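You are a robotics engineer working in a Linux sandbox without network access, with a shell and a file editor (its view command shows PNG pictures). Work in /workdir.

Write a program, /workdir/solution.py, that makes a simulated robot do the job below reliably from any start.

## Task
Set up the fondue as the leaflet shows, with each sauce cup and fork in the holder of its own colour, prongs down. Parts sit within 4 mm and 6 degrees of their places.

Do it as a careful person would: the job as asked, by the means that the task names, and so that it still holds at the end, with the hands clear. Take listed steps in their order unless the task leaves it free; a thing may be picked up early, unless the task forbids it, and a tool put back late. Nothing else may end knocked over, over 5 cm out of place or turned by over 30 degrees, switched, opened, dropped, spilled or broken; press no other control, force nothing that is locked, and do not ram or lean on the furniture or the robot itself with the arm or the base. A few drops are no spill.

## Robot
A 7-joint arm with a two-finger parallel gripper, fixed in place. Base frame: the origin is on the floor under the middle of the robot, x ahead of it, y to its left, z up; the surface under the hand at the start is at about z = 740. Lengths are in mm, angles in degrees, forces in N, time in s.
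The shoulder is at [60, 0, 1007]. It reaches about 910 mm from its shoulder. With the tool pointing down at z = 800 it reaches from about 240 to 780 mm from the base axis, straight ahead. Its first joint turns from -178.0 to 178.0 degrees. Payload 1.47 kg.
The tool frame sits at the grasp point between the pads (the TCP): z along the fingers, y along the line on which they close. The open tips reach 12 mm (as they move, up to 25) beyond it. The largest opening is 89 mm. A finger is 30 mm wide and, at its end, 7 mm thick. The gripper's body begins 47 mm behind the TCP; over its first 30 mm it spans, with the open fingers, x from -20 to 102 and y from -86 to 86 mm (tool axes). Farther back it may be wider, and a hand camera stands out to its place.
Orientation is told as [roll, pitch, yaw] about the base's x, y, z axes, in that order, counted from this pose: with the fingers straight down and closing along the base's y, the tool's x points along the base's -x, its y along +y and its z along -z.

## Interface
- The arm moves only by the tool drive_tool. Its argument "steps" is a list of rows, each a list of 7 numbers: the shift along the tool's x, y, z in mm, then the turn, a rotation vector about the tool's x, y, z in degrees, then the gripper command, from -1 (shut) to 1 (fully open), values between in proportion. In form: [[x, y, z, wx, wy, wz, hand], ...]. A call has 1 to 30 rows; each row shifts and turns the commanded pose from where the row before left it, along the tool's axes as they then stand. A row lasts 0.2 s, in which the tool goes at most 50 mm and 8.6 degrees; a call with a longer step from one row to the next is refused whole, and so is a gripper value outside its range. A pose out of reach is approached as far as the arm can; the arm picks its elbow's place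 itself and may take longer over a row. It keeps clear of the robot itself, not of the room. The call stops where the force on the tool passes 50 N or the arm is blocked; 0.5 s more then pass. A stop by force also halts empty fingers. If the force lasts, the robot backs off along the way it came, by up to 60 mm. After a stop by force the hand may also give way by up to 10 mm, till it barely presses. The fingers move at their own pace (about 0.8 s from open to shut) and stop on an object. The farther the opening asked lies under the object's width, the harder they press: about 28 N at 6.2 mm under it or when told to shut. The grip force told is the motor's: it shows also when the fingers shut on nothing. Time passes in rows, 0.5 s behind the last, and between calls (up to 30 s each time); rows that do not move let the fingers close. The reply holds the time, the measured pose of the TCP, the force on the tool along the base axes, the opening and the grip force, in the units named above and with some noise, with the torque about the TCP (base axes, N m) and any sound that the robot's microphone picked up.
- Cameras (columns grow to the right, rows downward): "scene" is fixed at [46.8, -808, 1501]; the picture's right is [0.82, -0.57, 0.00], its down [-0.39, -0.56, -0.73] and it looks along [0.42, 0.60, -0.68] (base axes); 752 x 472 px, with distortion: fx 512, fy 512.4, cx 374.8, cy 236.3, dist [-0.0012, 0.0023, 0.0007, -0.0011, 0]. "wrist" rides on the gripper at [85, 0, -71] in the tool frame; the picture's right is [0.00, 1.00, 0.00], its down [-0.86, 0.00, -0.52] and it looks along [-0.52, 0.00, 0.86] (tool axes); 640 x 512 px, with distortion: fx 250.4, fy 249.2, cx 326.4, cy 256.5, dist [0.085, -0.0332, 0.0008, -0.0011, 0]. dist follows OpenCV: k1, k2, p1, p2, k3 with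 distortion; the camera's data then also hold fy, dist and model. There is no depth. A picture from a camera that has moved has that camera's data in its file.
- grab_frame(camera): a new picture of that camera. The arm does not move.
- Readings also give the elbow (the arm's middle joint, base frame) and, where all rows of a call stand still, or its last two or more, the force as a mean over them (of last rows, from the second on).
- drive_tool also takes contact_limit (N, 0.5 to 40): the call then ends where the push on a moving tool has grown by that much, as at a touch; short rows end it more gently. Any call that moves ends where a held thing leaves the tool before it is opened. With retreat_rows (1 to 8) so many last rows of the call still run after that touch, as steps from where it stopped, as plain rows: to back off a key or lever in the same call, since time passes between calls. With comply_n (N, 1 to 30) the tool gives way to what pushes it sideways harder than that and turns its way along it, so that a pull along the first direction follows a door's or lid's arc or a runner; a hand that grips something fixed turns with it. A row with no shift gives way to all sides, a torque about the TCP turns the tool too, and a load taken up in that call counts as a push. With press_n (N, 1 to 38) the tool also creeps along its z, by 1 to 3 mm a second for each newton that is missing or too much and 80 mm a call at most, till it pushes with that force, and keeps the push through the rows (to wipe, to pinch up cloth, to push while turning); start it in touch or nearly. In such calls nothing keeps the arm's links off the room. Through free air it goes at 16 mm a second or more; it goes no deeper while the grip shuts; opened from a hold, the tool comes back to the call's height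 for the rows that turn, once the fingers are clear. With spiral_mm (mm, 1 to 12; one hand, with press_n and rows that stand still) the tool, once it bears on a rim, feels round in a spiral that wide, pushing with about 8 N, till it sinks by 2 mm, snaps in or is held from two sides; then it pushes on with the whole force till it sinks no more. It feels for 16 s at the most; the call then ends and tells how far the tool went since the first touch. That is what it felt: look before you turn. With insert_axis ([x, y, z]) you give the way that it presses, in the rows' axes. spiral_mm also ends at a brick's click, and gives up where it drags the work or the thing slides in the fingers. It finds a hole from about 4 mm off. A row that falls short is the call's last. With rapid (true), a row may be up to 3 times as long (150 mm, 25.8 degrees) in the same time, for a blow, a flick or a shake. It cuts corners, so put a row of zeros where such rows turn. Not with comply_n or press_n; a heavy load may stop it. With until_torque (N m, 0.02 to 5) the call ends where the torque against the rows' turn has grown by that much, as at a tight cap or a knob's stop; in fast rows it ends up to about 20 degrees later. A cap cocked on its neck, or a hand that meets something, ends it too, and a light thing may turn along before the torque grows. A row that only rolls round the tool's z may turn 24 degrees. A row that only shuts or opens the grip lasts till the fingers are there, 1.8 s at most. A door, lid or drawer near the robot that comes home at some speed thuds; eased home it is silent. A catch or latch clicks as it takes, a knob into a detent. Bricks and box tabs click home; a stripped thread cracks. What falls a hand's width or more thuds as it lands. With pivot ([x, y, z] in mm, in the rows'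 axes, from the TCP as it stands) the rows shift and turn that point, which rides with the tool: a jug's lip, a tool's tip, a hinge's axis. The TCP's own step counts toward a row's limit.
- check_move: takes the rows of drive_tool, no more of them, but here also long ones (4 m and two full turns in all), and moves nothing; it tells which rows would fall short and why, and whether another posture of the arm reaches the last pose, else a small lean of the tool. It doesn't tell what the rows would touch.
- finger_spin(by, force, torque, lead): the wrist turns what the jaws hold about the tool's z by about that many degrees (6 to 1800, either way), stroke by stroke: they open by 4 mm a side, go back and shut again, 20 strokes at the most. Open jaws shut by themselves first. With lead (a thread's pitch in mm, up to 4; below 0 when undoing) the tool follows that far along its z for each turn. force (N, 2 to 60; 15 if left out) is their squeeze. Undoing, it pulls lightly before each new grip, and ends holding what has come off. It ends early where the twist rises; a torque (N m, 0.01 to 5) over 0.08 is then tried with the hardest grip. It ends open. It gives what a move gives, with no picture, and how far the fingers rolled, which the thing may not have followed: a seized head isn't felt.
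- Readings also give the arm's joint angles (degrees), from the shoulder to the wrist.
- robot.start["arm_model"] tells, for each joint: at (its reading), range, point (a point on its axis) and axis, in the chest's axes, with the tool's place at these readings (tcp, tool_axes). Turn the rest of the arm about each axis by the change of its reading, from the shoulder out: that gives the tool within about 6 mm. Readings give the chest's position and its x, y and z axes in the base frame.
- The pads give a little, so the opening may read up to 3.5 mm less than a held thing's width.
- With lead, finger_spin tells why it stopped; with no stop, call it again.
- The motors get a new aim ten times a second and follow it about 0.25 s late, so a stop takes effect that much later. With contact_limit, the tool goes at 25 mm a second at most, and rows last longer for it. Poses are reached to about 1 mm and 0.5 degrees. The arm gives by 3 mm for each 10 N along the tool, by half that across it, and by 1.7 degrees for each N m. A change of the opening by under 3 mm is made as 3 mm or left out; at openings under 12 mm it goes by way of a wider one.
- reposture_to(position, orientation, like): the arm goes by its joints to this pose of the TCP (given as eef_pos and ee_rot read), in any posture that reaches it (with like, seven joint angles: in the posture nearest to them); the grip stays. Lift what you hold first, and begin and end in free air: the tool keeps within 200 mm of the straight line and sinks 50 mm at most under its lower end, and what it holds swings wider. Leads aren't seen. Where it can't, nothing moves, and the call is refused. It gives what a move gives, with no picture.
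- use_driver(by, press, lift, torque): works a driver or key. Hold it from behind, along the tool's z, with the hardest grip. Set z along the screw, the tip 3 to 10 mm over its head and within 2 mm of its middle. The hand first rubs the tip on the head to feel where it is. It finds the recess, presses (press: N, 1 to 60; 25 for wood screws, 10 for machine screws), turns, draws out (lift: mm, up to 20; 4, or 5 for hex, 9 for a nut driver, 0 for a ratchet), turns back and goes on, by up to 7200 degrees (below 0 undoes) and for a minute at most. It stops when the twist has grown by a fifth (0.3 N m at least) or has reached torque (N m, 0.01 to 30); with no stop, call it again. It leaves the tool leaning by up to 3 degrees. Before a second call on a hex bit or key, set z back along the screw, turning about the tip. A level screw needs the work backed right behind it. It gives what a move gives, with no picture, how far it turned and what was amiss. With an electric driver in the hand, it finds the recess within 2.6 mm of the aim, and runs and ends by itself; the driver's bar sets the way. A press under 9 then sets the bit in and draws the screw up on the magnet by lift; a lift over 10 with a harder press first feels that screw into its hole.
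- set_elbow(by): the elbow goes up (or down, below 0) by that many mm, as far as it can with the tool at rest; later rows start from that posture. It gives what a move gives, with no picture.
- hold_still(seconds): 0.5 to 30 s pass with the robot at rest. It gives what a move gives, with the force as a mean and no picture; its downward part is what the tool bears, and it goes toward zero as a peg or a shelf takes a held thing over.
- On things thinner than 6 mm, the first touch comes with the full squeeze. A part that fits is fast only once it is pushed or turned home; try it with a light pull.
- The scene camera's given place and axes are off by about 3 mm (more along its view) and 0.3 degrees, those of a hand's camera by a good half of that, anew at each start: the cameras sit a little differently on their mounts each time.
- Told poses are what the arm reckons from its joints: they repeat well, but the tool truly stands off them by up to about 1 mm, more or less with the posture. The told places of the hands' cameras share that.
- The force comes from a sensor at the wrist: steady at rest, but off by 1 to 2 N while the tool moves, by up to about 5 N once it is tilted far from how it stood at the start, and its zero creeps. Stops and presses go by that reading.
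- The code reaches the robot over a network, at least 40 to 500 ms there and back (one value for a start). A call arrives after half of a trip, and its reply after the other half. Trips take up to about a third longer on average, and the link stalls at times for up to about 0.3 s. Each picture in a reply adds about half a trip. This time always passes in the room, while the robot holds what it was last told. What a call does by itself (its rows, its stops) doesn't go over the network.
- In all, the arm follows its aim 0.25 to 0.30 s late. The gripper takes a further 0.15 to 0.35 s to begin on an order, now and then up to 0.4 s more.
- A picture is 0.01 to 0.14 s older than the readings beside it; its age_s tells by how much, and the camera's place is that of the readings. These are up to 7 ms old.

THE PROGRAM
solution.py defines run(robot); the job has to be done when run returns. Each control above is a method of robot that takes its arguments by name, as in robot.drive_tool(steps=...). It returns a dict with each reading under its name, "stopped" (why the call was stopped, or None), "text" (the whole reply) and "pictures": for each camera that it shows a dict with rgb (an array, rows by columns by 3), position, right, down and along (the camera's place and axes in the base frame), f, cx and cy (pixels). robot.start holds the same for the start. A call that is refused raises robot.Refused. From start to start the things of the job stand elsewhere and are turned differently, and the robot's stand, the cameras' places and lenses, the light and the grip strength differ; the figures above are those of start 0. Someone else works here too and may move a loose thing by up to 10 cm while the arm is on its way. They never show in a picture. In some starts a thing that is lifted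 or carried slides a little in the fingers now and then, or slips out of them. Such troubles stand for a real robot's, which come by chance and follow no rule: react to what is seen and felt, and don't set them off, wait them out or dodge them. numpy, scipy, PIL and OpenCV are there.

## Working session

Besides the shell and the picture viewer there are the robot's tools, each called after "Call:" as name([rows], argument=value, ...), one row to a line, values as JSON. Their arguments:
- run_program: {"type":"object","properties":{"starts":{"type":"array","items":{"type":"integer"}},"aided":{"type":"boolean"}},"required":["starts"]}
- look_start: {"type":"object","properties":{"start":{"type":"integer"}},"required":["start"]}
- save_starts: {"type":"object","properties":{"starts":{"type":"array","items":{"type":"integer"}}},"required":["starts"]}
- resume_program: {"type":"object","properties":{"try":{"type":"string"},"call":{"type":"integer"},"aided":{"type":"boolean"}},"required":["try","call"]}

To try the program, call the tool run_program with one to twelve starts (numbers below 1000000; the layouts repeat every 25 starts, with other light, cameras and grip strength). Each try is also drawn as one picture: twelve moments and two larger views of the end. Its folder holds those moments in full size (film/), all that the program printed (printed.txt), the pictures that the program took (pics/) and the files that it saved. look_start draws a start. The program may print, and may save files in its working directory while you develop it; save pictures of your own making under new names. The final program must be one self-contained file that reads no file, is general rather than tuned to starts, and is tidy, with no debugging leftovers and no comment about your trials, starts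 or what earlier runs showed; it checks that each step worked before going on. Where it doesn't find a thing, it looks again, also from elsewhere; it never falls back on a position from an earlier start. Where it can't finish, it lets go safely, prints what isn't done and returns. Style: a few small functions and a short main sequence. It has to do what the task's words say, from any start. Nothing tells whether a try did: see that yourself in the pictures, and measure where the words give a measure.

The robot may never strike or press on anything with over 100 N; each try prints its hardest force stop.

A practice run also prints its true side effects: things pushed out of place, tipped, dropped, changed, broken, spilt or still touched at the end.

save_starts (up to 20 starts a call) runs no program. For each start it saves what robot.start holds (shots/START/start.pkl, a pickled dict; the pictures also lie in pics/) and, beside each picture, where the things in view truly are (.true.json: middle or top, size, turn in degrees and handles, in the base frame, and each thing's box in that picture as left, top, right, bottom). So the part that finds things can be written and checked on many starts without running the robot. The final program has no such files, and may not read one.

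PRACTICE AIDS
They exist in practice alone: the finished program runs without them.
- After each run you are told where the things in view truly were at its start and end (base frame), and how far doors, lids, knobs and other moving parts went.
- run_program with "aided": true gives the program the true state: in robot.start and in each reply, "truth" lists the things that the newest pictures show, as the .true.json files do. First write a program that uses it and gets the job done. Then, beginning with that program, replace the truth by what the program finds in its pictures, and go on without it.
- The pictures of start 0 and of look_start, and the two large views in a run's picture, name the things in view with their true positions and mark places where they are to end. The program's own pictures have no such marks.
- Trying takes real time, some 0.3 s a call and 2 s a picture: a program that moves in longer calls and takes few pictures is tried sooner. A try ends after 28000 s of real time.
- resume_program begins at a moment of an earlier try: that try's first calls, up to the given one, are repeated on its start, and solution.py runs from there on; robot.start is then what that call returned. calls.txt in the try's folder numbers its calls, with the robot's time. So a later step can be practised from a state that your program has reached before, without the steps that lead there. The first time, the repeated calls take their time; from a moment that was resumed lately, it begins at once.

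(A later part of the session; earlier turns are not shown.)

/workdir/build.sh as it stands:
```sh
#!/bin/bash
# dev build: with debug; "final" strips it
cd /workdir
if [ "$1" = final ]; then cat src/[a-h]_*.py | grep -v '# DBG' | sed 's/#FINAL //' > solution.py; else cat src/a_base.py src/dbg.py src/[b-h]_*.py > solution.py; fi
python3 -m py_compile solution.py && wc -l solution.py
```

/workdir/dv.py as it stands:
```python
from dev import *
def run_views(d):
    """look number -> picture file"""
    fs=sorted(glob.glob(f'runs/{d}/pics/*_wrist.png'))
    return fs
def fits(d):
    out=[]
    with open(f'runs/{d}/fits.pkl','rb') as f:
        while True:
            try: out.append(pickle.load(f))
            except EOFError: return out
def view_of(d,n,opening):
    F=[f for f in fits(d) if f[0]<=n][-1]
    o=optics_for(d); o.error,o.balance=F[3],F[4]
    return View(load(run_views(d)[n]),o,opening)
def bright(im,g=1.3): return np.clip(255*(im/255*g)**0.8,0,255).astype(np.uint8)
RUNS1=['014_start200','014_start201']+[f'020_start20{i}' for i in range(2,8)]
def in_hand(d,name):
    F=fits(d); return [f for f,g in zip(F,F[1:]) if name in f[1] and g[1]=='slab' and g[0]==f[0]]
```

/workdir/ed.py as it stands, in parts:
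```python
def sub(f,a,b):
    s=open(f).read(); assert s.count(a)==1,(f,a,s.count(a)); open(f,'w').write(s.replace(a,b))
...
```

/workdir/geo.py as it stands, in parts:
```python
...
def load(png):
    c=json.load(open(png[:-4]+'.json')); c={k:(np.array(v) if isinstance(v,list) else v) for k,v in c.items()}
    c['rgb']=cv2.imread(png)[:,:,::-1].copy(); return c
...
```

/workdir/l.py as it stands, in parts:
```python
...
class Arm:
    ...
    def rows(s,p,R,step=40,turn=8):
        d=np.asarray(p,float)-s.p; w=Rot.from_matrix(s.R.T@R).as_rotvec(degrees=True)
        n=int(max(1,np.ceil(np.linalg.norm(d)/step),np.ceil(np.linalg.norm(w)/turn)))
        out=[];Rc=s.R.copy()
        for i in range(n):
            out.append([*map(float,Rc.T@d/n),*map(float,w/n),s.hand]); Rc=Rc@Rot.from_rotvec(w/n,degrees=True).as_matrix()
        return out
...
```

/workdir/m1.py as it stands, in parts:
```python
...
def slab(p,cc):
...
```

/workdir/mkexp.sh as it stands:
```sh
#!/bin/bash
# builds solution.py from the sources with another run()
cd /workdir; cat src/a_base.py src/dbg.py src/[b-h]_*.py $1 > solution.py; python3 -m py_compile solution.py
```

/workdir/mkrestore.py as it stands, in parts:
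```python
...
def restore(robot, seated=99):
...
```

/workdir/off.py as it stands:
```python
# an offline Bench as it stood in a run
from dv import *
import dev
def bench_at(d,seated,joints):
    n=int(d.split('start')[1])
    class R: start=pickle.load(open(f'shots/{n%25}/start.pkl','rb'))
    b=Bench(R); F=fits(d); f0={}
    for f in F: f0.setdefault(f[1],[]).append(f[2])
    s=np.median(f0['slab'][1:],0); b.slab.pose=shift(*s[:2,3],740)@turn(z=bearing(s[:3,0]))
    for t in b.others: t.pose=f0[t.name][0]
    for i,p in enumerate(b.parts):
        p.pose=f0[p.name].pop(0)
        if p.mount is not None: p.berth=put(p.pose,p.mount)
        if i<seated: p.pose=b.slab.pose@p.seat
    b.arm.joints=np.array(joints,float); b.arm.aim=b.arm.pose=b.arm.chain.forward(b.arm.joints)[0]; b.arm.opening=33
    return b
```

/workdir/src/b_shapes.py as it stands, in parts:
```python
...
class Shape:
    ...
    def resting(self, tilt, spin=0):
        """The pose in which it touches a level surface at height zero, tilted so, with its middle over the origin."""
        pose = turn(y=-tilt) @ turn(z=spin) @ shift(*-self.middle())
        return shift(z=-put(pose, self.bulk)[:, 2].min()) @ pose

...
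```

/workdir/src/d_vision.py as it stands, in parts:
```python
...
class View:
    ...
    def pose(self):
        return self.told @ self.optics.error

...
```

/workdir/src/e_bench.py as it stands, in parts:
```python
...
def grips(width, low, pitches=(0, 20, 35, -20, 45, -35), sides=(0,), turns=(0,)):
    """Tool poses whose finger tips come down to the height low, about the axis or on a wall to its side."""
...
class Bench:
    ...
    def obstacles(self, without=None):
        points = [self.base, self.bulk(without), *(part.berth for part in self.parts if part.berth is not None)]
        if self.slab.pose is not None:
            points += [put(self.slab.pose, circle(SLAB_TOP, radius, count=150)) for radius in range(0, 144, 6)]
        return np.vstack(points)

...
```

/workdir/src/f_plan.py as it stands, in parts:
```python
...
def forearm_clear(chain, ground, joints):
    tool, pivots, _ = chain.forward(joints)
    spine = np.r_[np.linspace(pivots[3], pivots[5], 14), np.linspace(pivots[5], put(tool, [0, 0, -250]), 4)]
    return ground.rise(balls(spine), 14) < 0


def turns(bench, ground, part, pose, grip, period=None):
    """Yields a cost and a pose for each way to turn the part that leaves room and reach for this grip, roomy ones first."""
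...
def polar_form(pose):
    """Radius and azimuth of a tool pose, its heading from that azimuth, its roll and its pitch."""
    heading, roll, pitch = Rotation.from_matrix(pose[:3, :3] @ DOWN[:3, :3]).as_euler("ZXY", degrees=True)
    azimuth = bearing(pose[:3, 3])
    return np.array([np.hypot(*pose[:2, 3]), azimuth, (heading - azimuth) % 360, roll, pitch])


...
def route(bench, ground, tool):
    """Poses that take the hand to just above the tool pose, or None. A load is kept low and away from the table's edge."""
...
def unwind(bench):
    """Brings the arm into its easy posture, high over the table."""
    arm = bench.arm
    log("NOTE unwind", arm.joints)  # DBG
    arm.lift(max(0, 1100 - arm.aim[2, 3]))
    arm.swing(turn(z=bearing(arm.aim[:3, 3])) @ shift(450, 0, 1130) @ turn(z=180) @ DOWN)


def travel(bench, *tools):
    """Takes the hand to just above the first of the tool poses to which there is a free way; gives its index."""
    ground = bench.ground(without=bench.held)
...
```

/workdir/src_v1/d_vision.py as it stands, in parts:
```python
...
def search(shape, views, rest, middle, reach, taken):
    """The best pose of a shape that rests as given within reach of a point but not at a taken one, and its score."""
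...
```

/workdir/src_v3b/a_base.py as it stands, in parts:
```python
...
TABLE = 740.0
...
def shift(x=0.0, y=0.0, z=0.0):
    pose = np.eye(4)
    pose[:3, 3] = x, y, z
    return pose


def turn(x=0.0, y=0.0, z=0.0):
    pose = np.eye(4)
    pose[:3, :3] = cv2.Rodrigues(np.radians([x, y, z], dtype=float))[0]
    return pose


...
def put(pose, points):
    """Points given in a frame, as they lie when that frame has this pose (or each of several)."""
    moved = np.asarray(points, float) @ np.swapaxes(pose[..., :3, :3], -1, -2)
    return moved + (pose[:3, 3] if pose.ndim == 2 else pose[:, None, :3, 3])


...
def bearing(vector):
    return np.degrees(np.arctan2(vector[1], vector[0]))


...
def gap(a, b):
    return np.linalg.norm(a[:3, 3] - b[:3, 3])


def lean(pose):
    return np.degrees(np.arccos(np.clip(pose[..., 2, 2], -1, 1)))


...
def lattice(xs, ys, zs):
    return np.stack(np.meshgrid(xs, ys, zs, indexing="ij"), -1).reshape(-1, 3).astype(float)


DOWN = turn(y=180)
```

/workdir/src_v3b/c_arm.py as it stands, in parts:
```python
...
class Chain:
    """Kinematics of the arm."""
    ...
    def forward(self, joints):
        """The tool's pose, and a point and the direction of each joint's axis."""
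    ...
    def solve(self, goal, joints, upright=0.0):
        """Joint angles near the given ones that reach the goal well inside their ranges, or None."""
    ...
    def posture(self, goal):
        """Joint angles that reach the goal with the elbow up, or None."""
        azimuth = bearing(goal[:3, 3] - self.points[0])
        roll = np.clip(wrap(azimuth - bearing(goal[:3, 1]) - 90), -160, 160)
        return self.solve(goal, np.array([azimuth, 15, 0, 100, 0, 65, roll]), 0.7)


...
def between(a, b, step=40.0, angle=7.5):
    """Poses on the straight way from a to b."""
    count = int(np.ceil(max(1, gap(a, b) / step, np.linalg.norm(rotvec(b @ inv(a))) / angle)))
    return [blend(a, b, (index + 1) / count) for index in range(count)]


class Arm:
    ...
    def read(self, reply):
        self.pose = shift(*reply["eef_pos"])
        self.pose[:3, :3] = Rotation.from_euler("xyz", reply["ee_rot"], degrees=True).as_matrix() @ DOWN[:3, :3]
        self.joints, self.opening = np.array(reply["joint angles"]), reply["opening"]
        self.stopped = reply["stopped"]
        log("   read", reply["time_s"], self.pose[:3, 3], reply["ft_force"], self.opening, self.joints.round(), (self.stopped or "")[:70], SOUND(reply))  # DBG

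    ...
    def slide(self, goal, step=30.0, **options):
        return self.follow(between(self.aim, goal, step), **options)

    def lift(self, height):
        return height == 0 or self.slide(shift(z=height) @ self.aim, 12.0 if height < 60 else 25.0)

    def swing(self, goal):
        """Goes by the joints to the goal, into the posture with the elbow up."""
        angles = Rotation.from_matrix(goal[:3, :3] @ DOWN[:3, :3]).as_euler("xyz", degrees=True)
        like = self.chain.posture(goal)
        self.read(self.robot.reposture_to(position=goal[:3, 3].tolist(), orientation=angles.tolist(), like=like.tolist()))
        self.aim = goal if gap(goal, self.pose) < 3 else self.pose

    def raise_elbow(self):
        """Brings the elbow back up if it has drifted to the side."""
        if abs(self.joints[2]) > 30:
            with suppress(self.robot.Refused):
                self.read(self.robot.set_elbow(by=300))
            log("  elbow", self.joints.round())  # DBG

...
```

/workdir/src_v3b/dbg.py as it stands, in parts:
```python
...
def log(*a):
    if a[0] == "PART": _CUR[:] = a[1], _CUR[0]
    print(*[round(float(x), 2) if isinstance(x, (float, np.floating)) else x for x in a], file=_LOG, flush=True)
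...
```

```bash
cd /workdir && cat > j6.py <<'EOF'
import sys,re,glob,numpy as np
for d in sys.argv[1:]:
    part='';rows=[]
    for l in open(d+'/log.txt'):
        if l.startswith('PART'): part=l[5:].strip()
        if l.startswith('   read'):
            m=re.findall(r'\[(.*?)\]',l)
            if len(m)>=3:
                j=list(map(float,m[2].split()))
                if len(j)==7: rows.append((part,j))
    J=np.array([r[1] for r in rows]); i=J[:,5].argmin(); k=abs(J[:,4]).argmax()
    print(d[5:],'min j6',J[i,5],rows[i][0],'| max|j5|',J[k,4],rows[k][0],'| max|j3|',abs(J[:,2]).max(), 'unwinds',sum('unwind' in l for l in open(d+'/log.txt')))
EOF
python3 j6.py runs/04* runs/036*; python3 -c "
import pickle; s=pickle.load(open('shots/0/start.pkl','rb')); print(s['arm_model']['range'])"
```

```text
040_start224 min j6 8.0 blue sauce cup | max|j5| 70.0 yellow fondue fork | max|j3| 62.0 unwinds 2
040_start232 min j6 0.0 yellow sauce cup | max|j5| -74.0 green fondue fork | max|j3| 116.0 unwinds 3
040_start246 min j6 1.0 yellow sauce cup | max|j5| -77.0 red fondue fork | max|j3| 56.0 unwinds 3
040_start248 min j6 0.0 burner cup | max|j5| 112.0 yellow fondue fork | max|j3| 144.0 unwinds 15
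041_start226 min j6 -10.0 iron leg | max|j5| 74.0 iron leg | max|j3| 100.0 unwinds 2
041_start232 min j6 -4.0 yellow sauce cup | max|j5| -99.0 burner crown | max|j3| 127.0 unwinds 2
041_start242 min j6 11.0 fuel tin | max|j5| 87.0 fuel tin | max|j3| 44.0 unwinds 1
041_start248 min j6 1.0 burner cup | max|j5| -78.0 red fondue fork | max|j3| 59.0 unwinds 1
042_start407 min j6 0.0 yellow sauce cup | max|j5| -74.0 green fondue fork | max|j3| 117.0 unwinds 2
042_start416 min j6 2.0 burner cup | max|j5| -79.0 red fondue fork | max|j3| 78.0 unwinds 1
042_start420 min j6 4.0 burner cup | max|j5| 87.0 green fondue fork | max|j3| 110.0 unwinds 1
042_start421 min j6 2.0 yellow sauce cup | max|j5| -85.0 red fondue fork | max|j3| 82.0 unwinds 1
042_start423 min j6 2.0 burner cup | max|j5| 85.0 yellow sauce cup | max|j3| 85.0 unwinds 2
043_start425 min j6 -3.0 burner cup | max|j5| 79.0 burner cup | max|j3| 147.0 unwinds 3
043_start427 min j6 -7.0 iron leg | max|j5| 83.0 green fondue fork | max|j3| 70.0 unwinds 1
043_start428 min j6 -8.0 iron leg | max|j5| 66.0 iron leg | max|j3| 93.0 unwinds 2
043_start430 min j6 0.0 iron leg | max|j5| -118.0 iron leg | max|j3| 129.0 unwinds 4
043_start434 min j6 -93.0 iron leg | max|j5| -164.0 iron leg | max|j3| 93.0 unwinds 3
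043_start437 min j6 -80.0 iron leg | max|j5| -113.0 blue fondue fork | max|j3| 165.0 unwinds 4
044_start427 min j6 30.0  | max|j5| -53.0  | max|j3| 70.0 unwinds 2
045_start423 min j6 3.0 burner cup | max|j5| 106.0 yellow sauce cup | max|j3| 82.0 unwinds 1
045_start425 min j6 13.0 iron leg | max|j5| 79.0 inspect | max|j3| 162.0 unwinds 5
045_start431 min j6 1.0 yellow sauce cup | max|j5| -88.0 red fondue fork | max|j3| 115.0 unwinds 2
045_start433 min j6 3.0 burner cup | max|j5| -100.0 fuel tin | max|j3| 133.0 unwinds 4
045_start436 min j6 5.0 burner cup | max|j5| -78.0 red fondue fork | max|j3| 120.0 unwinds 2
045_start440 min j6 1.0 burner cup | max|j5| 78.0 inspect | max|j3| 176.0 unwinds 3
046_start433 min j6 -33.0 fuel tin | max|j5| -144.0  | max|j3| 98.0 unwinds 3
046_start441 min j6 -21.0 fuel tin | max|j5| -156.0  | max|j3| 140.0 unwinds 4
047_start433 min j6 -82.0  | max|j5| -171.0  | max|j3| 61.0 unwinds 3
047_start441 min j6 -74.0 burner crown | max|j5| 118.0 yellow sauce cup | max|j3| 96.0 unwinds 6
047_start444 min j6 -74.0 burner cup | max|j5| -165.0 burner cup | max|j3| 144.0 unwinds 8
[[-175.0, 175.0], [-116.0, 118.0], [-175.0, 175.0], [-3.0, 181.0], [-175.0, 175.0], [-95.0, 178.0], [-175.0, 175.0]]Traceback (most recent call last):
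  File "/workdir/j6.py", line 4, in <module>
    for l in open(d+'/log.txt'):
             ~~~~^^^^^^^^^^^^^^
FileNotFoundError: [Errno 2] No such file or directory: 'runs/036_start302/log.txt'
```

```bash
cd /workdir && grep -n -E "^PART|read .* [0-4]\. +-?[0-9]+\.\]" runs/045_start440/log.txt | cut -c1-200 | head -20; python3 - <<'EOF'
import re
for l in open('/workdir/runs/045_start440/log.txt'):
    if l.startswith('   read'):
        m=re.findall(r'\[(.*?)\]',l); j=list(map(float,m[2].split()))
        if j[5]<12: print(l[:170].rstrip())
EOF
cat t12.out
```

```text
71:PART burner cup
94:   read 98.0 [486.4 -92.8 788.9] [-0.2, -0.1, 0.1] 57.8 [-57.  10.  40. 152. -11.   1.  -8.] stopped in row 9: the force on the tool changed by as much as was aske 
97:   read 99.2 [486.4 -92.8 788.9] [0.0, 0.0, 0.1] 75.2 [-57.  10.  40. 152. -11.   1.  -8.]  
103:PART fuel tin
139:PART burner crown
177:PART yellow sauce cup
209:PART blue sauce cup
243:PART red sauce cup
275:PART green sauce cup
307:PART iron leg
341:PART iron leg
373:PART iron leg
405:PART pot ring
450:PART fondue pot
484:PART splash guard
521:PART blue fondue fork
572:PART yellow fondue fork
637:PART yellow fondue fork
683:PART red fondue fork
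734:PART green fondue fork
   read 93.7 [487.5 -94.1 809.9] [0.1, 0.0, -0.6] 57.8 [-70.   6.  56. 152.  -0.   5. -16.]
   read 95.5 [486.4 -93.6 809.8] [-0.1, 0.1, -0.8] 57.8 [-72.   6.  58. 152.   1.   6. -18.]
   read 98.0 [486.4 -92.8 788.9] [-0.2, -0.1, 0.1] 57.8 [-57.  10.  40. 152. -11.   1.  -8.] stopped in row 9: the force on the tool changed by as much as was aske
   read 99.2 [486.4 -92.8 788.9] [0.0, 0.0, 0.1] 75.2 [-57.  10.  40. 152. -11.   1.  -8.]
   read 100.5 [486.5 -93.  818.2] [0.0, -0.1, -0.1] 75.2 [-79.   4.  66. 152.   8.   7. -23.]
   read 101.9 [486.4 -93.  818.3] [-0.1, 0.0, -0.2] 65.3 [-79.   4.  66. 152.   9.   7. -23.]
   read 102.9 [486.3 -93.  818.2] [-0.1, 0.0, -0.4] 65.3 [-79.   4.  66. 152.   9.   7. -23.]
   read 209.8 [565.5 -14.9 800.4] [-0.1, -0.2, 0.8] 54.5 [ 12.  15. -13. 137.  -9.   9.  24.] stopped in row 11: the force on the tool changed by as much as was ask
   read 211.1 [565.5 -15.  800.4] [-0.3, 0.1, 0.1] 72.9 [ 11.  15. -12. 137.  -8.  10.  23.]
```

```bash
cd /workdir && for d in runs/0[34]*; do [ -f $d/log.txt ] && awk -v d=${d#runs/} '/^PART/{p=$0} /NOTE moved/{print d, p, "|", $0}' $d/log.txt; done | python3 -c "
import sys,re
for l in sys.stdin:
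    m=re.findall(r'\[(.*?)\]',l); a,b=[list(map(float,x.split(','))) for x in m]
    d=sum((p-q)**2 for p,q in zip(a,b))**.5
    if d>15: print(l.split('[')[0], round(d), round(b[2]-a[2]))
"; cat t12.out
```

```text
030_start212  | NOTE moved blue fondue fork  457 192
030_start212  | NOTE moved blue fondue fork  86 -86
030_start212  | NOTE moved yellow fondue fork  284 193
030_start212  | NOTE moved yellow fondue fork  87 -87
030_start212  | NOTE moved red fondue fork  491 193
030_start212  | NOTE moved red fondue fork  87 -87
031_start212  | NOTE moved blue fondue fork  457 192
031_start212  | NOTE moved blue fondue fork  86 -86
031_start212  | NOTE moved yellow fondue fork  285 194
031_start212  | NOTE moved yellow fondue fork  88 -88
031_start212  | NOTE moved red fondue fork  491 194
031_start212  | NOTE moved red fondue fork  88 -88
031_start212  | NOTE moved green fondue fork  349 193
043_start430 PART iron leg | NOTE moved soapstone fondue slab  60 6
043_start430 PART iron leg | NOTE moved burner cup  59 6
043_start430 PART iron leg | NOTE moved fuel tin  60 6
043_start430 PART iron leg | NOTE moved burner crown  61 6
043_start430 PART iron leg | NOTE moved green sauce cup  152 -18
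043_start430 PART iron leg | NOTE moved red sauce cup  187 5
043_start430 PART iron leg | NOTE moved blue sauce cup  53 4
043_start430 PART iron leg | NOTE moved yellow sauce cup  290 -8
044_start427  | NOTE moved burner cup  20 0
044_start427  | NOTE moved burner cup  20 0
044_start427  | NOTE moved burner cup  37 0
046_start433  | NOTE moved burner cup  266 0
046_start433 PART burner cup | NOTE moved fuel tin  36 6
046_start433 PART burner crown | NOTE moved yellow sauce cup  44 44
046_start433 PART burner crown | NOTE moved yellow sauce cup  749 -30
046_start433 PART burner crown | NOTE moved yellow sauce cup  38 -4
046_start433 PART burner crown | NOTE moved yellow sauce cup  19 -2
046_start433 PART burner crown | NOTE moved yellow sauce cup  20 0
046_start441  | NOTE moved burner cup  261 0
046_start441 PART fuel tin | NOTE moved burner crown  44 0
046_start441 PART burner crown | NOTE moved yellow sauce cup  46 46
046_start441 PART burner crown | NOTE moved yellow sauce cup  834 -46
046_start441 PART yellow sauce cup | NOTE moved blue sauce cup  859 0
047_start441 PART burner cup | NOTE moved fondue pot  61 0
047_start441 PART fuel tin | NOTE moved burner crown  44 0
040_start224
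```

```bash
cd /workdir && cat runs/047_start441/printed.txt | cut -c1-400; ls runs/045_start440; cat runs/045_start440/printed.txt | cut -c1-400
```

```text
burner crown: the burner crown has to be laid down and taken anew
Stopped: end of test
Not done: green sauce cup, iron leg, iron leg, iron leg, pot ring, fondue pot, splash guard, blue fondue fork, yellow fondue fork, red fondue fork, green fondue fork
calls.txt
film
film.png
finds.pkl
fits.pkl
log.txt
pics
printed.txt
solution.py
The fondue is set up.
```

```bash
cd /workdir && cat ed.py && python3 - <<'EOF'
from ed import *
sub(C,'''    def swing(self, goal):
        """Goes by the joints to the goal, into the posture with the elbow up."""
        angles = Rotation.from_matrix(goal[:3, :3] @ DOWN[:3, :3]).as_euler("xyz", degrees=True)
        like = self.chain.posture(goal)
        self.read(self.robot.reposture_to(position=goal[:3, 3].tolist(), orientation=angles.tolist(), like=like.tolist()))
        self.aim = goal if gap(goal, self.pose) < 3 else self.pose
''','''    def swing(self, joints, halvings=2):
        """Goes to the joint angles; a way that is refused is taken in halves, as long as it stays high over the table."""
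        goal, halfway = self.chain.forward(joints)[0], (self.joints + joints) / 2
        angles = Rotation.from_matrix(goal[:3, :3] @ DOWN[:3, :3]).as_euler("xyz", degrees=True)
        try:
            self.read(self.robot.reposture_to(position=goal[:3, 3].tolist(), orientation=angles.tolist(), like=joints.tolist()))
            self.aim = goal if gap(goal, self.pose) < 3 else self.pose
        except self.robot.Refused:
            log("NOTE refused", self.joints, joints, self.chain.forward(halfway)[0][:3, 3])  # DBG
            if halvings and self.chain.forward(halfway)[0][2, 3] > TABLE + 330:
                self.swing(halfway, halvings - 1)
                self.swing(joints, halvings - 1)
''')
sub(F,'''    arm.swing(turn(z=bearing(arm.aim[:3, 3])) @ shift(450, 0, 1130) @ turn(z=180) @ DOWN)
''','''    arm.swing(arm.chain.posture(turn(z=bearing(arm.aim[:3, 3])) @ shift(450, 0, 1130) @ turn(z=180) @ DOWN))
''')
EOF
cat > t25.py <<'EOF'
from dv import *
import re
ch=Chain(pickle.load(open('shots/0/start.pkl','rb')))
for b in range(-170,171,20):
    j=ch.posture(turn(z=b) @ shift(450, 0, 1130) @ turn(z=180) @ DOWN); print(b,None if j is None else j.round(),end='; ')
print()
out=[]
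for d in sorted(glob.glob('runs/04*')):
    L=open(d+'/log.txt').read().split('\n')
    for i,l in enumerate(L):
        if 'NOTE unwind' in l:
            j=np.array(list(map(float,re.search(r'\[(.*)\]',l)[1].split())))
            p=ch.forward(j)[0]; up=shift(z=max(0,1100-p[2,3]))@p
            for q in between(p,up):
                k=ch.solve(q,j); j=j if k is None else k
            g=ch.posture(turn(z=bearing(p[:3,3])) @ shift(450, 0, 1130) @ turn(z=180) @ DOWN)
            P=np.array([ch.forward(j+(g-j)*s)[0][:3,3] for s in np.linspace(0,1,9)])
            dev_=np.linalg.norm(P-np.linspace(P[0],P[-1],9),axis=1).max()
            out.append((dev_,P[:,2].min(),P[4,2],d[5:],j.round()))
for o in sorted(out,key=first)[::-1][:14]: print(round(o[0]),round(o[1]),round(o[2]),o[3],o[4])
print(len(out))
EOF
OMP_NUM_THREADS=1 python3 t25.py
```

```text
def sub(f,a,b):
    s=open(f).read(); assert s.count(a)==1,(f,a,s.count(a)); open(f,'w').write(s.replace(a,b))
A,B,C,D,E,F,G=[f'src/{n}.py' for n in ('a_base','b_shapes','c_arm','d_vision','e_bench','f_plan','g_job')]
-170 [-171.    8.   -0.   80.   -0.   92.   -1.]; -150 [-153.    7.   -0.   82.   -0.   91.   -3.]; -130 [-135.    4.   -0.   85.   -0.   91.   -5.]; -110 [-117.    1.   -0.   89.   -0.   90.   -7.]; -90 [-98.  -3.  -0.  94.  -0.  89.  -8.]; -70 [-77.  -8.  -0.  98.  -0.  89.  -7.]; -50 [-56. -11.  -0. 102.  -0.  89.  -6.]; -30 [-34. -14.  -0. 105.  -0.  89.  -4.]; -10 [-12. -16.  -0. 106.  -0.  89.  -2.]; 10 [ 11. -16.  -0. 106.  -0.  89.   1.]; 30 [ 34. -14.  -0. 105.  -0.  89.   4.]; 50 [ 56. -11.  -0. 102.  -0.  89.   6.]; 70 [77. -8. -0. 98. -0. 89.  7.]; 90 [98. -4. -0. 94. -0. 89.  8.]; 110 [117.   0.  -0.  90.  -0.  90.   7.]; 130 [135.   4.  -0.  85.  -0.  91.   5.]; 150 [153.   7.  -0.  82.  -0.  91.   3.];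 170 [171.   8.  -0.  80.  -0.  92.   1.]; 
362 1061 1375 043_start434 [  71.   37.  -27.   50. -163.  -78.  177.]
318 1047 1099 040_start248 [-59.  88. 133.  52.  18. 171. 142.]
316 1100 1312 047_start444 [  60.   11.  -84.   91. -165.  -70.  165.]
245 1100 1263 047_start433 [ -34.   30.   38.   78. -140.  -42.  106.]
240 1100 1254 047_start433 [ -41.   35.   54.   76. -158.  -39.  119.]
209 931 931 043_start437 [ 151.   19. -167.  157.  -25.  -36.   21.]
196 1086 1090 043_start437 [-114.   19.  124.  120.  109.  -20. -119.]
191 1130 1296 040_start248 [ 150.  -60. -121.   53.   34.  159.   81.]
173 1100 1268 045_start425 [ 133.  -44. -155.   60.   51.  109. -108.]
166 1100 1262 046_start441 [ 112.  -38. -139.   49.   -9.  105. -106.]
165 955 955 042_start407 [ 149.   24. -118.  140.  -71.   80.  125.]
156 966 966 040_start232 [ 153.   20. -120.  139.  -73.   85.  127.]
130 985 985 047_start444 [-157.   22.  147.  116.    2.   78.  -68.]
122 1100 1223 043_start425 [ 114.  -30. -147.   59.   -1.   99. -104.]
96
```

```bash
cd /workdir && cat mkrestore.py; cut -c1-200 restore.py | head -20; cat t12.out
```

```text
# writes restore.py: a Bench as it stood in a run, for resumed experiments
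import sys
from dv import *
d=sys.argv[1]; n=int(d.split('start')[1])
S=pickle.load(open(f'shots/{n}/start.pkl','rb'))
F=fits(d)
keep={k:S[k] for k in ('arm_model','chest position','eef_pos','ee_rot','joint angles','opening','stopped','time_s','ft_force')}
keep['pictures']={'wrist':{k:list(map(float,S['pictures']['wrist'][k])) for k in ('position','right','down','along')}}
slabs=[f[2] for f in F if f[1]=='slab'][1:]
slab=np.median(slabs,0); slab=shift(*slab[:2,3],740)@turn(z=bearing(slab[:3,0]))
first_={}
for f in F: first_.setdefault(f[1],f[2])
out=f'''

def restore(robot, seated=99):
    class R: start = {keep!r}
    b = Bench(R); b.robot = b.arm.robot = robot; b.arm.read(robot.start); b.arm.aim = b.arm.pose
    b.optics.error = np.array({F[-1][3].tolist()}); b.optics.balance = np.array({F[-1][4].tolist()})
    b.slab.pose = np.array({slab.tolist()})
    first_ = { {k:v.tolist() for k,v in first_.items()}!r}
    for t in b.others: t.pose = np.array(first_[t.name]) if t.name in first_ else None
    for i, p in enumerate(b.parts):
        p.pose = np.array(first_[p.name])
        if p.mount is not None: p.berth = put(p.pose, p.mount)
        if i < seated: p.pose, p.seated = b.slab.pose @ p.seat, True
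    return b
'''
open('restore.py','w').write(out)


def restore(robot, seated=99):
    class R: start = {'arm_model': {'at': [-33.3, 1.55, -3.7, 108.8, 0.15, 69.53, 142.95], 'range': [[-175.0, 175.0], [-116.0, 118.0], [-175.0, 175.0], [-3.0, 181.0], [-175.0, 175.0], [-95.0, 178.0], 
    b = Bench(R); b.robot = b.arm.robot = robot; b.arm.read(robot.start); b.arm.aim = b.arm.pose
    b.optics.error = np.array([[0.9999939581296199, -0.002853488449343006, 0.001985272758431409, -1.1801642460044293], [0.002851623126291239, 0.9999954906403807, 0.0009417772825089618, 0.0532360963991
    b.slab.pose = np.array([[0.9991665018409888, 0.040820357652052136, 0.0, 511.10615425305633], [-0.040820357652052136, 0.9991665018409888, 0.0, -44.077172686843156], [0.0, 0.0, 1.0, 740.0], [0.0, 0.
    first_ = {'slab': [[0.9992432200923246, 0.03889713484977996, 0.0, 511.75337249821297], [-0.03889713484977996, 0.9992432200923246, 0.0, -43.84749507556391], [0.0, 0.0, 0.9999999999999999, 739.99999
    for t in b.others: t.pose = np.array(first_[t.name]) if t.name in first_ else None
    for i, p in enumerate(b.parts):
        p.pose = np.array(first_[p.name])
        if p.mount is not None: p.berth = put(p.pose, p.mount)
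        if i < seated: p.pose, p.seated = b.slab.pose @ p.seat, True
    return b
040_start224
040_start232
040_start246
040_start248 | yellow fondue fork 3.3 0
```

```bash
cd /workdir && export OMP_NUM_THREADS=1 && sed -i "s#shots/{n}/start.pkl#shots/{n%25}/start.pkl#; s/p.pose, p.seated = b.slab.pose @ p.seat, True/p.pose, p.done = b.slab.pose @ p.seat, True/" mkrestore.py && python3 mkrestore.py 047_start433 && cat restore.py > exp_a.py && cat >> exp_a.py <<'EOF'

def run(robot):
    b = restore(robot, 0)
    print(b.arm.joints)
    unwind(b)
    print(b.arm.joints, b.arm.pose[:3, 3], b.arm.stopped)
EOF
./mkexp.sh exp_a.py
```

```text
numpy/_core/fromnumeric.py:3860: RuntimeWarning: Mean of empty slice.
  return _methods._mean(a, axis=axis, dtype=dtype,
numpy/_core/_methods.py:144: RuntimeWarning: invalid value encountered in scalar divide
  ret = ret.dtype.type(ret / rcount)
Traceback (most recent call last):
  File "/workdir/mkrestore.py", line 10, in <module>
    slab=np.median(slabs,0); slab=shift(*slab[:2,3],740)@turn(z=bearing(slab[:3,0]))
                                         ~~~~^^^^^^
IndexError: invalid index to scalar variable.
cat: exp_a.py: No such file or directory
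```

Call:
resume_program(try="047_start433", call=32)

```text
start 433: the program crashed; ended at 101 s after 0 calls; force stops 0; side effects: fondue burner is still touched; picture: runs/048_start433/film.png
truly, at the start (base frame, mm): soapstone fondue slab middle [478.0, -88.0, 784.0], turned -87.0 degrees; burner cup middle [679.0, 134.0, 749.0], turned -70.0 degrees; fuel tin middle [562.0, 162.0, 756.0], turned 117.0 degrees; burner crown middle [819.0, 163.0, 748.0], turned 167.0 degrees; iron leg middle [645.0, -323.0, 798.0], turned -97.0 degrees; iron leg middle [639.0, -373.0, 798.0], turned -97.0 degrees; iron leg middle [633.0, -422.0, 798.0], turned -97.0 degrees; pot ring middle [374.0, 329.0, 748.0], turned 34.0 degrees; fondue pot middle [401.0, 155.0, 777.0], turned -1.0 degrees; splash guard middle [580.0, 341.0, 756.0], turned -76.0 degrees; green sauce cup middle [348.0, -285.0, 758.0], turned -90.0 degrees; red sauce cup middle [319.0, -418.0, 758.0], turned -125.0 degrees; blue sauce cup middle [468.0, -595.0, 758.0], turned 61.0 degrees; yellow sauce cup middle [333.0, -581.0, 758.0], turned 21.0 degrees; blue fondue fork middle [425.0, -371.0, 762.0], turned -10.0 degrees; yellow fondue fork middle [467.0, -378.0, 762.0], turned -10.0 degrees
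truly, at the end (base frame, mm): soapstone fondue slab middle [478.0, -88.0, 784.0], turned -87.0 degrees; burner cup middle [679.0, 134.0, 1081.0], turned -70.0 degrees; fuel tin middle [562.0, 162.0, 756.0], turned 117.0 degrees; burner crown middle [819.0, 163.0, 748.0], turned 167.0 degrees; iron leg middle [645.0, -323.0, 798.0], turned -97.0 degrees; iron leg middle [639.0, -373.0, 798.0], turned -97.0 degrees; iron leg middle [633.0, -422.0, 798.0], turned -97.0 degrees; pot ring middle [374.0, 329.0, 748.0], turned 34.0 degrees; fondue pot middle [401.0, 155.0, 777.0], turned -1.0 degrees; splash guard middle [580.0, 341.0, 756.0], turned -76.0 degrees; green sauce cup middle [348.0, -285.0, 758.0], turned -90.0 degrees; red sauce cup middle [319.0, -418.0, 758.0], turned -125.0 degrees; blue sauce cup middle [468.0, -595.0, 758.0], turned 61.0 degrees; yellow sauce cup middle [333.0, -581.0, 758.0], turned 21.0 degrees; blue fondue fork middle [425.0, -371.0, 762.0], turned -10.0 degrees; yellow fondue fork middle [467.0, -378.0, 762.0], turned -10.0 degrees
Traceback (most recent call last):
  File "solution.py", line 1453, in run
    bench = Bench(robot)
  File "solution.py", line 839, in __init__
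    self.optics = Optics(robot.start, self.arm.pose)
                  ~~~~~~^^^^^^^^^^^^^^^^^^^^^^^^^^^^
  File "solution.py", line 473, in __init__
    self.place = inv(tool) @ camera_pose(start["pictures"]["wrist"])
                                         ~~~~~~~~~~~~~~~~~^^^^^^^^^
KeyError: 'wrist'
```

```bash
cd /workdir && export OMP_NUM_THREADS=1 && sed -i "s/if f\[1\]=='slab'\]\[1:\]/if f[1]=='slab'][-9:]/" mkrestore.py && python3 mkrestore.py 047_start433 && cat restore.py > exp_a.py && cat >> exp_a.py <<'EOF'

def run(robot):
    b = restore(robot, 0)
    print(b.arm.joints)
    unwind(b)
    print(b.arm.joints, b.arm.pose[:3, 3], b.arm.stopped)
EOF
./mkexp.sh exp_a.py && tail -3 solution.py
```

```text
    print(b.arm.joints)
    unwind(b)
    print(b.arm.joints, b.arm.pose[:3, 3], b.arm.stopped)
```

Call:
resume_program(try="047_start433", call=32)

```text
start 433: the program ran to its end; ended at 102 s after 7 calls; force stops 0; side effects: fondue burner is still touched; picture: runs/049_start433/film.png
truly, at the start (base frame, mm): soapstone fondue slab middle [478.0, -88.0, 784.0], turned -87.0 degrees; burner cup middle [679.0, 134.0, 749.0], turned -70.0 degrees; fuel tin middle [562.0, 162.0, 756.0], turned 117.0 degrees; burner crown middle [819.0, 163.0, 748.0], turned 167.0 degrees; iron leg middle [645.0, -323.0, 798.0], turned -97.0 degrees; iron leg middle [639.0, -373.0, 798.0], turned -97.0 degrees; iron leg middle [633.0, -422.0, 798.0], turned -97.0 degrees; pot ring middle [374.0, 329.0, 748.0], turned 34.0 degrees; fondue pot middle [401.0, 155.0, 777.0], turned -1.0 degrees; splash guard middle [580.0, 341.0, 756.0], turned -76.0 degrees; green sauce cup middle [348.0, -285.0, 758.0], turned -90.0 degrees; red sauce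 cup middle [319.0, -418.0, 758.0], turned -125.0 degrees; blue sauce cup middle [468.0, -595.0, 758.0], turned 61.0 degrees; yellow sauce cup middle [333.0, -581.0, 758.0], turned 21.0 degrees; blue fondue fork middle [425.0, -371.0, 762.0], turned -10.0 degrees; yellow fondue fork middle [467.0, -378.0, 762.0], turned -10.0 degrees
truly, at the end (base frame, mm): soapstone fondue slab middle [478.0, -88.0, 784.0], turned -87.0 degrees; burner cup middle [678.0, 135.0, 1080.0], turned -70.0 degrees; fuel tin middle [562.0, 162.0, 756.0], turned 117.0 degrees; burner crown middle [819.0, 163.0, 748.0], turned 167.0 degrees; iron leg middle [645.0, -323.0, 798.0], turned -97.0 degrees; iron leg middle [639.0, -373.0, 798.0], turned -97.0 degrees; iron leg middle [633.0, -422.0, 798.0], turned -97.0 degrees; pot ring middle [374.0, 329.0, 748.0], turned 34.0 degrees; fondue pot middle [401.0, 155.0, 777.0], turned -1.0 degrees; splash guard middle [580.0, 341.0, 756.0], turned -76.0 degrees; green sauce cup middle [348.0, -285.0, 758.0], turned -90.0 degrees; red sauce cup middle [319.0, -418.0, 758.0], turned -125.0 degrees; blue sauce cup middle [468.0, -595.0, 758.0], turned 61.0 degrees; yellow sauce cup middle [333.0, -581.0, 758.0], turned 21.0 degrees; blue fondue fork middle [425.0, -371.0, 762.0], turned -10.0 degrees; yellow fondue fork middle [467.0, -378.0, 762.0], turned -10.0 degrees
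[ -36.1   30.9   42.8   77.9 -144.5  -40.7  109.4]
[ -36.1   30.9   42.8   77.9 -144.5  -40.7  109.4] [ 671.2  126.2 1100.2] None
```

```bash
cd /workdir && cat runs/049*/log.txt | cut -c1-220; cat runs/049*/calls.txt | tail -9
```

```text
   read 0.0 [ 379.2   97.2 1107.6] [0.0, 0.0, 0.0] 88.7 [  68.  -36.  -34.  119.  -19.   92. -142.]  
   read 100.7 [ 671.2  126.2 1100.2] [0.7, -0.3, -1.1] 57.1 [ -36.   31.   43.   78. -144.  -41.  109.]  
NOTE unwind [ -36.1   30.9   42.8   77.9 -144.5  -40.7  109.4]
NOTE refused [ -36.1   30.9   42.8   77.9 -144.5  -40.7  109.4] [ 12.2 -15.6  -0.  106.3   0.   89.3   1.6] [ 748.3   69.2 1260.1]
NOTE refused [ -36.1   30.9   42.8   77.9 -144.5  -40.7  109.4] [-11.9   7.6  21.4  92.1 -72.2  24.3  55.5] [ 753.9  150.6 1215.3]
NOTE refused [ -36.1   30.9   42.8   77.9 -144.5  -40.7  109.4] [ -24.    19.3   32.1   85.  -108.4   -8.2   82.4] [ 720.2  156.4 1160.9]
NOTE refused [ -36.1   30.9   42.8   77.9 -144.5  -40.7  109.4] [-11.9   7.6  21.4  92.1 -72.2  24.3  55.5] [ 753.9  150.6 1215.3]
NOTE refused [ -36.1   30.9   42.8   77.9 -144.5  -40.7  109.4] [ 12.2 -15.6  -0.  106.3   0.   89.3   1.6] [ 748.3   69.2 1260.1]
NOTE refused [ -36.1   30.9   42.8   77.9 -144.5  -40.7  109.4] [-11.9   7.6  21.4  92.1 -72.2  24.3  55.5] [ 753.9  150.6 1215.3]
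NOTE refused [ -36.1   30.9   42.8   77.9 -144.5  -40.7  109.4] [ 12.2 -15.6  -0.  106.3   0.   89.3   1.6] [ 748.3   69.2 1260.1]
24 87.3 s drive_tool
25 87.5 s grab_frame
26 88.5 s drive_tool
27 90.8 s drive_tool
28 92.6 s drive_tool
29 93.8 s drive_tool
30 96.5 s set_elbow
31 97.4 s drive_tool
32 100.7 s drive_tool
```

```bash
cd /workdir && cat restore.py > exp_a.py && cat >> exp_a.py <<'EOF'

def attempt(b, name, goal, like):
    angles = Rotation.from_matrix(goal[:3, :3] @ DOWN[:3, :3]).as_euler("xyz", degrees=True)
    try:
        b.arm.read(b.robot.reposture_to(position=goal[:3, 3].tolist(), orientation=angles.tolist(), **({} if like is None else dict(like=like.tolist()))))
        b.arm.aim = b.arm.pose
        print(name, "ok", b.arm.joints, b.arm.pose[:3, 3], lean(b.arm.pose))
    except b.robot.Refused as e: print(name, "refused", e)

def run(robot):
    b = restore(robot, 0); arm = b.arm
    j0 = arm.joints; home = turn(z=bearing(arm.aim[:3, 3])) @ shift(450, 0, 1130) @ turn(z=180) @ DOWN; jh = arm.chain.posture(home)
    j = j0 + (jh - j0) / 4; attempt(b, "quarter", arm.chain.forward(j)[0], j)
    j = j0 + (jh - j0) / 16; attempt(b, "16th", arm.chain.forward(j)[0], j)
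    attempt(b, "same pose", arm.aim, arm.chain.posture(arm.aim))
    attempt(b, "home, any", home, None)
    attempt(b, "home", home, jh)
    arm.slide(home); print(arm.joints, arm.pose[:3, 3], arm.stopped)
    attempt(b, "home", home, jh)
EOF
./mkexp.sh exp_a.py
```

```text
(no output)
```

Call:
resume_program(try="047_start433", call=32)

```text
start 433: the program ran to its end; ended at 111 s after 7 calls; force stops 0; side effects: none; picture: runs/050_start433/film.png
truly, at the start (base frame, mm): soapstone fondue slab middle [478.0, -88.0, 784.0], turned -87.0 degrees; burner cup middle [679.0, 134.0, 749.0], turned -70.0 degrees; fuel tin middle [562.0, 162.0, 756.0], turned 117.0 degrees; burner crown middle [819.0, 163.0, 748.0], turned 167.0 degrees; iron leg middle [645.0, -323.0, 798.0], turned -97.0 degrees; iron leg middle [639.0, -373.0, 798.0], turned -97.0 degrees; iron leg middle [633.0, -422.0, 798.0], turned -97.0 degrees; pot ring middle [374.0, 329.0, 748.0], turned 34.0 degrees; fondue pot middle [401.0, 155.0, 777.0], turned -1.0 degrees; splash guard middle [580.0, 341.0, 756.0], turned -76.0 degrees; green sauce cup middle [348.0, -285.0, 758.0], turned -90.0 degrees; red sauce cup middle [319.0, -418.0, 758.0], turned -125.0 degrees; blue sauce cup middle [468.0, -595.0, 758.0], turned 61.0 degrees; yellow sauce cup middle [333.0, -581.0, 758.0], turned 21.0 degrees; blue fondue fork middle [425.0, -371.0, 762.0], turned -10.0 degrees; yellow fondue fork middle [467.0, -378.0, 762.0], turned -10.0 degrees
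truly, at the end (base frame, mm): 
quarter refused it found no way there; nothing moved
16th ok [ -33.5   28.6   41.6   78.7 -138.7  -32.5  105.3] [ 697.3  146.1 1130.1] 114.41231748167608
same pose refused it found no way there; nothing moved
home, any refused it found no way there; nothing moved
home refused it found no way there; nothing moved
[  34.8   17.4  -32.5   70.5 -170.4  -94.2  173.8] [ 442.3   83.9 1130.1] None
home ok [ 13.6 -15.5  -1.1 106.2  -0.2  89.4   2. ] [ 442.5   83.7 1130.3] 180.0
```

```bash
cd /workdir && python3 - <<'EOF'
from ed import *
s=open(C).read(); a=s.index('    def swing('); b=s.index('    def raise_elbow')
s=s[:a]+'''    def swing(self, goal):
        """Goes by the joints to the goal, into the posture with the elbow up; tells whether there was such a way."""
        angles = Rotation.from_matrix(goal[:3, :3] @ DOWN[:3, :3]).as_euler("xyz", degrees=True)
        like = self.chain.posture(goal)
        try:
            self.read(self.robot.reposture_to(position=goal[:3, 3].tolist(), orientation=angles.tolist(), like=like.tolist()))
        except self.robot.Refused:
            log("NOTE refused", self.joints)  # DBG
            return False
        self.aim = goal if gap(goal, self.pose) < 3 else self.pose
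        return True

'''+s[b:]
open(C,'w').write(s)
sub(F,'''    arm.lift(max(0, 1100 - arm.aim[2, 3]))
    arm.swing(arm.chain.posture(turn(z=bearing(arm.aim[:3, 3])) @ shift(450, 0, 1130) @ turn(z=180) @ DOWN))
''','''    arm.lift(max(0, 1100 - arm.aim[2, 3]))
    home = turn(z=bearing(arm.aim[:3, 3])) @ shift(450, 0, 1130) @ turn(z=180) @ DOWN
    if not arm.swing(home):
        arm.slide(home)
        arm.swing(home)
''')
EOF
cat t12.out; grep -n -B14 -A3 "unwind" runs/047_start441/log.txt | grep -v " off " | cut -c1-170 | sed -n 14,70p
```

```text
040_start224
040_start232
040_start246
040_start248 | yellow fondue fork 3.3 0
041_start226
041_start232
041_start242
041_start248
042_start407
042_start416 | yellow fondue fork 3.0 0
86-   read 99.0 [688.1 275.7 789.8] [0.1, 0.1, -0.7] 57.1 [  15.   50.   26.   94. -104.   62.  130.]  
88:NOTE unwind [  15.2   49.9   26.3   94.  -104.5   61.9  130.2]
89-   read 102.5 [ 686.7  276.1 1100.9] [0.2, 0.0, -0.7] 57.1 [  9.  24.  36.  88. -78.  65.  96.]  
91-   read 105.6 [ 417.6  167.3 1129.8] [0.2, 0.2, -0.5] 57.1 [ 24. -15.   1. 106.   0.  89.   3.]  
--
186-  look 19
187-  refit fuel tin 0.52 moved [-0.2 -0.6 -0.4] [0. 0. 0.] err [-1.   0.  -0.1] tilt 0.0/0
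188-   read 203.3 [666.6 173.2 817.9] [0.0, -0.2, 0.2] 65.6 [ 54.  44. -51. 119. -48. -27.  72.]  
190-   read 206.1 [665.4 172.2 771.4] [-0.1, -0.2, 0.3] 65.6 [ 54.  54. -51. 118. -39. -33.  69.]  
192-   read 208.3 [665.8 172.4 771.3] [-0.3, 0.2, 0.5] 43.5 [ 54.  54. -51. 118. -39. -33.  69.]  
193-   read 209.6 [664.9 172.1 793.2] [0.0, 0.1, -0.5] 43.5 [ 54.  49. -51. 119. -42. -31.  69.]  
195-   read 212.7 [665.8 172.1 793.3] [-0.1, -0.3, -0.5] 43.5 [ 35.  38. -20. 124.  -2. -25.  18.]  
196-  elbow [ 35.  38. -20. 124.  -2. -25.  18.]
197-   read 213.8 [665.9 172.3 793.4] [-0.2, 0.0, -0.5] 43.5 [ 35.  38. -20. 124.  -2. -25.  18.]  
199:NOTE unwind [ 34.9  37.9 -19.5 124.3  -2.3 -24.7  18.1]
200-   read 217.2 [ 664.8  172.7 1100.6] [0.1, 0.2, -0.6] 43.5 [ 56.   2. -39. 114. -13.  21.  18.]  
202-   read 219.6 [ 435.5  113.1 1130.2] [0.1, 0.2, -0.5] 43.5 [ 17. -15.   0. 106.  -0.  89.   2.]  
--
497-  look 51
498-  refit yellow sauce cup 0.48 moved [-0.6 -0.2  0.4] [0. 0. 0.] err [-1.4  1.1  0.4] tilt 0.0/0
499-   read 533.1 [ 343.  -546.3  820.8] [-0.4, -0.1, -0.2] 77.5 [-34.  41. -45. 121. -53. -36.  59.]  
501-   read 536.0 [ 342.1 -546.2  771.3] [-0.2, -0.2, -0.3] 77.5 [-34.  50. -43. 120. -43. -41.  54.]  
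503-   read 538.2 [ 342.1 -546.1  770.9] [-0.3, 0.0, -0.5] 55.1 [-34.  50. -43. 120. -43. -41.  54.]  
504-   read 539.4 [ 342.6 -545.9  792.2] [-0.3, -0.1, -0.9] 55.1 [-34.  46. -45. 121. -47. -39.  56.]  
506-   read 542.0 [ 342.8 -546.3  792.9] [-0.4, -0.1, -0.9] 55.1 [-50.  38. -22. 125. -33. -31.  32.]  
507-  elbow [-50.  38. -22. 125. -33. -31.  32.]
508-   read 543.1 [ 342.7 -546.3  792.7] [-0.3, -0.2, -0.9] 55.1 [-50.  38. -23. 124. -33. -31.  32.]  
510:NOTE unwind [-49.8  37.9 -22.6 124.5 -33.4 -31.3  32. ]
511-   read 546.5 [ 341.8 -546.  1100.2] [-0.3, -0.2, -0.8] 55.1 [-156.   15.   96.  116.  -26.   22.   12.]  
513-   read 549.5 [ 239.2 -380.5 1129.8] [-0.5, -0.3, -1.0] 55.1 [-64. -10.  -1. 101.   0.  89.  -7.]  
--
604-  route 23 top 870.0 [ 481.4 -560.9  818.1] [739.2 -49.4 206.2   0.   60. ]
605-   read 654.5 [ 480.5 -561.8  820.1] [-0.6, -0.2, -0.2] 77.5 [ -54.   41.   -6.   98.  114.   35. -134.]  
607-  look 61
608-  refit blue sauce cup 0.45 moved [0.2 0.6 0.2] [ 0.  0. -0.] err [-0.4  0.8  0.2] tilt 0.0/0
609-   read 656.2 [ 480.5 -560.1  818.5] [-0.2, -0.3, -0.3] 77.5 [ -53.   41.   -6.   99.  114.   35. -134.]  
611-   read 659.1 [ 480.2 -560.6  769.5] [-0.2, -0.2, 0.1] 77.5 [ -54.   47.   -6.   96.  118.   38. -139.]  
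613-   read 661.1 [ 480.2 -560.5  769.5] [-0.2, -0.2, 0.1] 55.1 [ -54.   47.   -6.   96.  118.   38. -139.]  
614-   read 662.3 [ 480.1 -560.3  791.1] [-0.5, 0.1, -1.2] 55.1 [ -53.   44.   -7.   97.  116.   37. -137.]  
616-   read 664.5 [ 480.3 -560.5  791.2] [-0.1, -0.1, -0.7] 55.1 [ -53.   44.   -7.   97.  116.   37. -137.]  
618:NOTE unwind [ -53.4   44.2   -6.7   97.3  116.4   37.  -136.7]
619-   read 668.0 [ 481.6 -560.3 1100.8] [-0.1, -0.2, -1.0] 55.1 [-46.  16. -14.  96.  72.  36. -86.]  
621-   read 670.9 [ 292.9 -340.9 1129.9] [0.2, -0.2, -0.8] 55.1 [-53. -11.  -2. 102.  -1.  89.  -6.]  
--
715-  look 71
716-  refit red sauce cup 0.54 moved [ 0.1  2.  -0.1] [ 0.  0. -0.] err [-1.2  1.3 -0.1] tilt 0.0/0
717-   read 774.5 [ 332.1 -406.   818.9] [-0.1, 0.4, 0.2] 76.8 [ -1.  39. -66. 150. -39. -48.  52.]  
719-   read 777.3 [ 332.3 -405.8  770.7] [-0.2, 0.2, -0.1] 76.8 [ -7.  51. -58. 148. -30. -57.  52.]  
721-   read 779.4 [ 332.1 -405.7  770.8] [-0.2, 0.3, 0.0] 54.7 [ -7.  51. -58. 148. -30. -57.  52.]  
722-   read 780.6 [ 331.5 -406.   792.9] [-0.3, 0.3, -0.5] 54.7 [ -4.  46. -62. 149. -34. -54.  52.]  
724-   read 783.5 [ 332.1 -406.1  793.6] [-0.1, 0.4, -0.5] 54.7 [-36.  26. -23. 153. -12. -44.  15.]  
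725-  elbow [-36.  26. -23. 153. -12. -44.  15.]
726-   read 784.5 [ 332.  -406.   793.1] [0.0, 0.3, -0.6] 54.7 [-36.  26. -24. 153. -12. -44.  15.]  
728:NOTE unwind [-36.   26.5 -23.6 152.9 -12.2 -43.9  15.2]
729-   read 787.9 [ 330.9 -406.7 1100. ] [-0.5, 0.2, -0.9] 54.7 [-70. -27.  13. 141.  17.  21. -13.]  
731-   read 790.3 [ 284.3 -349.  1130. ] [-0.2, 0.1, -0.6] 54.7 [-58. -11.   1. 102.   0.  89.  -7.]  
```

```bash
cd /workdir && cat > t26.py <<'EOF'
from off import *
d='047_start441'
b=bench_at(d,1,[17,-15,0,106,0,89,2]); part=b.parts[1]
g=grips(part.width,5,(45,))[0]; b.held,b.grip=part,g; b.arm.opening=43.5
ground,crowd=b.ground(without=part),b.obstacles(without=part)[:,:2]
spots = put(b.slab.pose, lattice(range(-90, 91, 30), range(-420, 421, 30), [0]))
spots = sorted(spots, key=lambda at: gap(shift(*at), shift(665,172,793)) / 20 - min(np.hypot(*(crowd - at[:2]).T).min(), 150))
grip = shift(z=8) @ part.shape.resting(98, -bearing(-g[:3, 2])) @ g
print(lean(grip), grip)
places = (place for at in spots for _, place in islice(turns(b, ground, part, shift(*at), grip, 30), 3))
tools = [place @ grip for place in islice(places, 18)]
def why(arm, ground, poses):
    joints = arm.joints
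    for i,pose in enumerate(poses):
        before, joints = joints, arm.chain.solve(pose, joints)
        if joints is None: R.append(('ik',i,len(poses),before.round())); return False
        if abs(joints - before).max() > 25: R.append(('jump',i,len(poses),before.round())); return False
        if not forearm_clear(arm.chain, ground, joints): R.append(('fore',i,len(poses),before.round())); return False
    return True
dev.reaches=why
for t in tools:
    R=[]; w=route(b,ground,t); print(polar_form(t).round(), b.arm.chain.posture(t).round(), w is not None, len(R), R[:1])
EOF
OMP_NUM_THREADS=1 python3 t26.py
```

```text
126.99999999999999 [[ -0.6    0.     0.8  -16.63]
 [  0.     1.     0.     0.  ]
 [ -0.8    0.    -0.6   36.86]
 [  0.     0.     0.     1.  ]]
```

```bash
cd /workdir && ./build.sh && cat t12.out | tail -5
```

```text
1468 solution.py
041_start242
041_start248
042_start407
042_start416 | yellow fondue fork 3.0 0
042_start420
```

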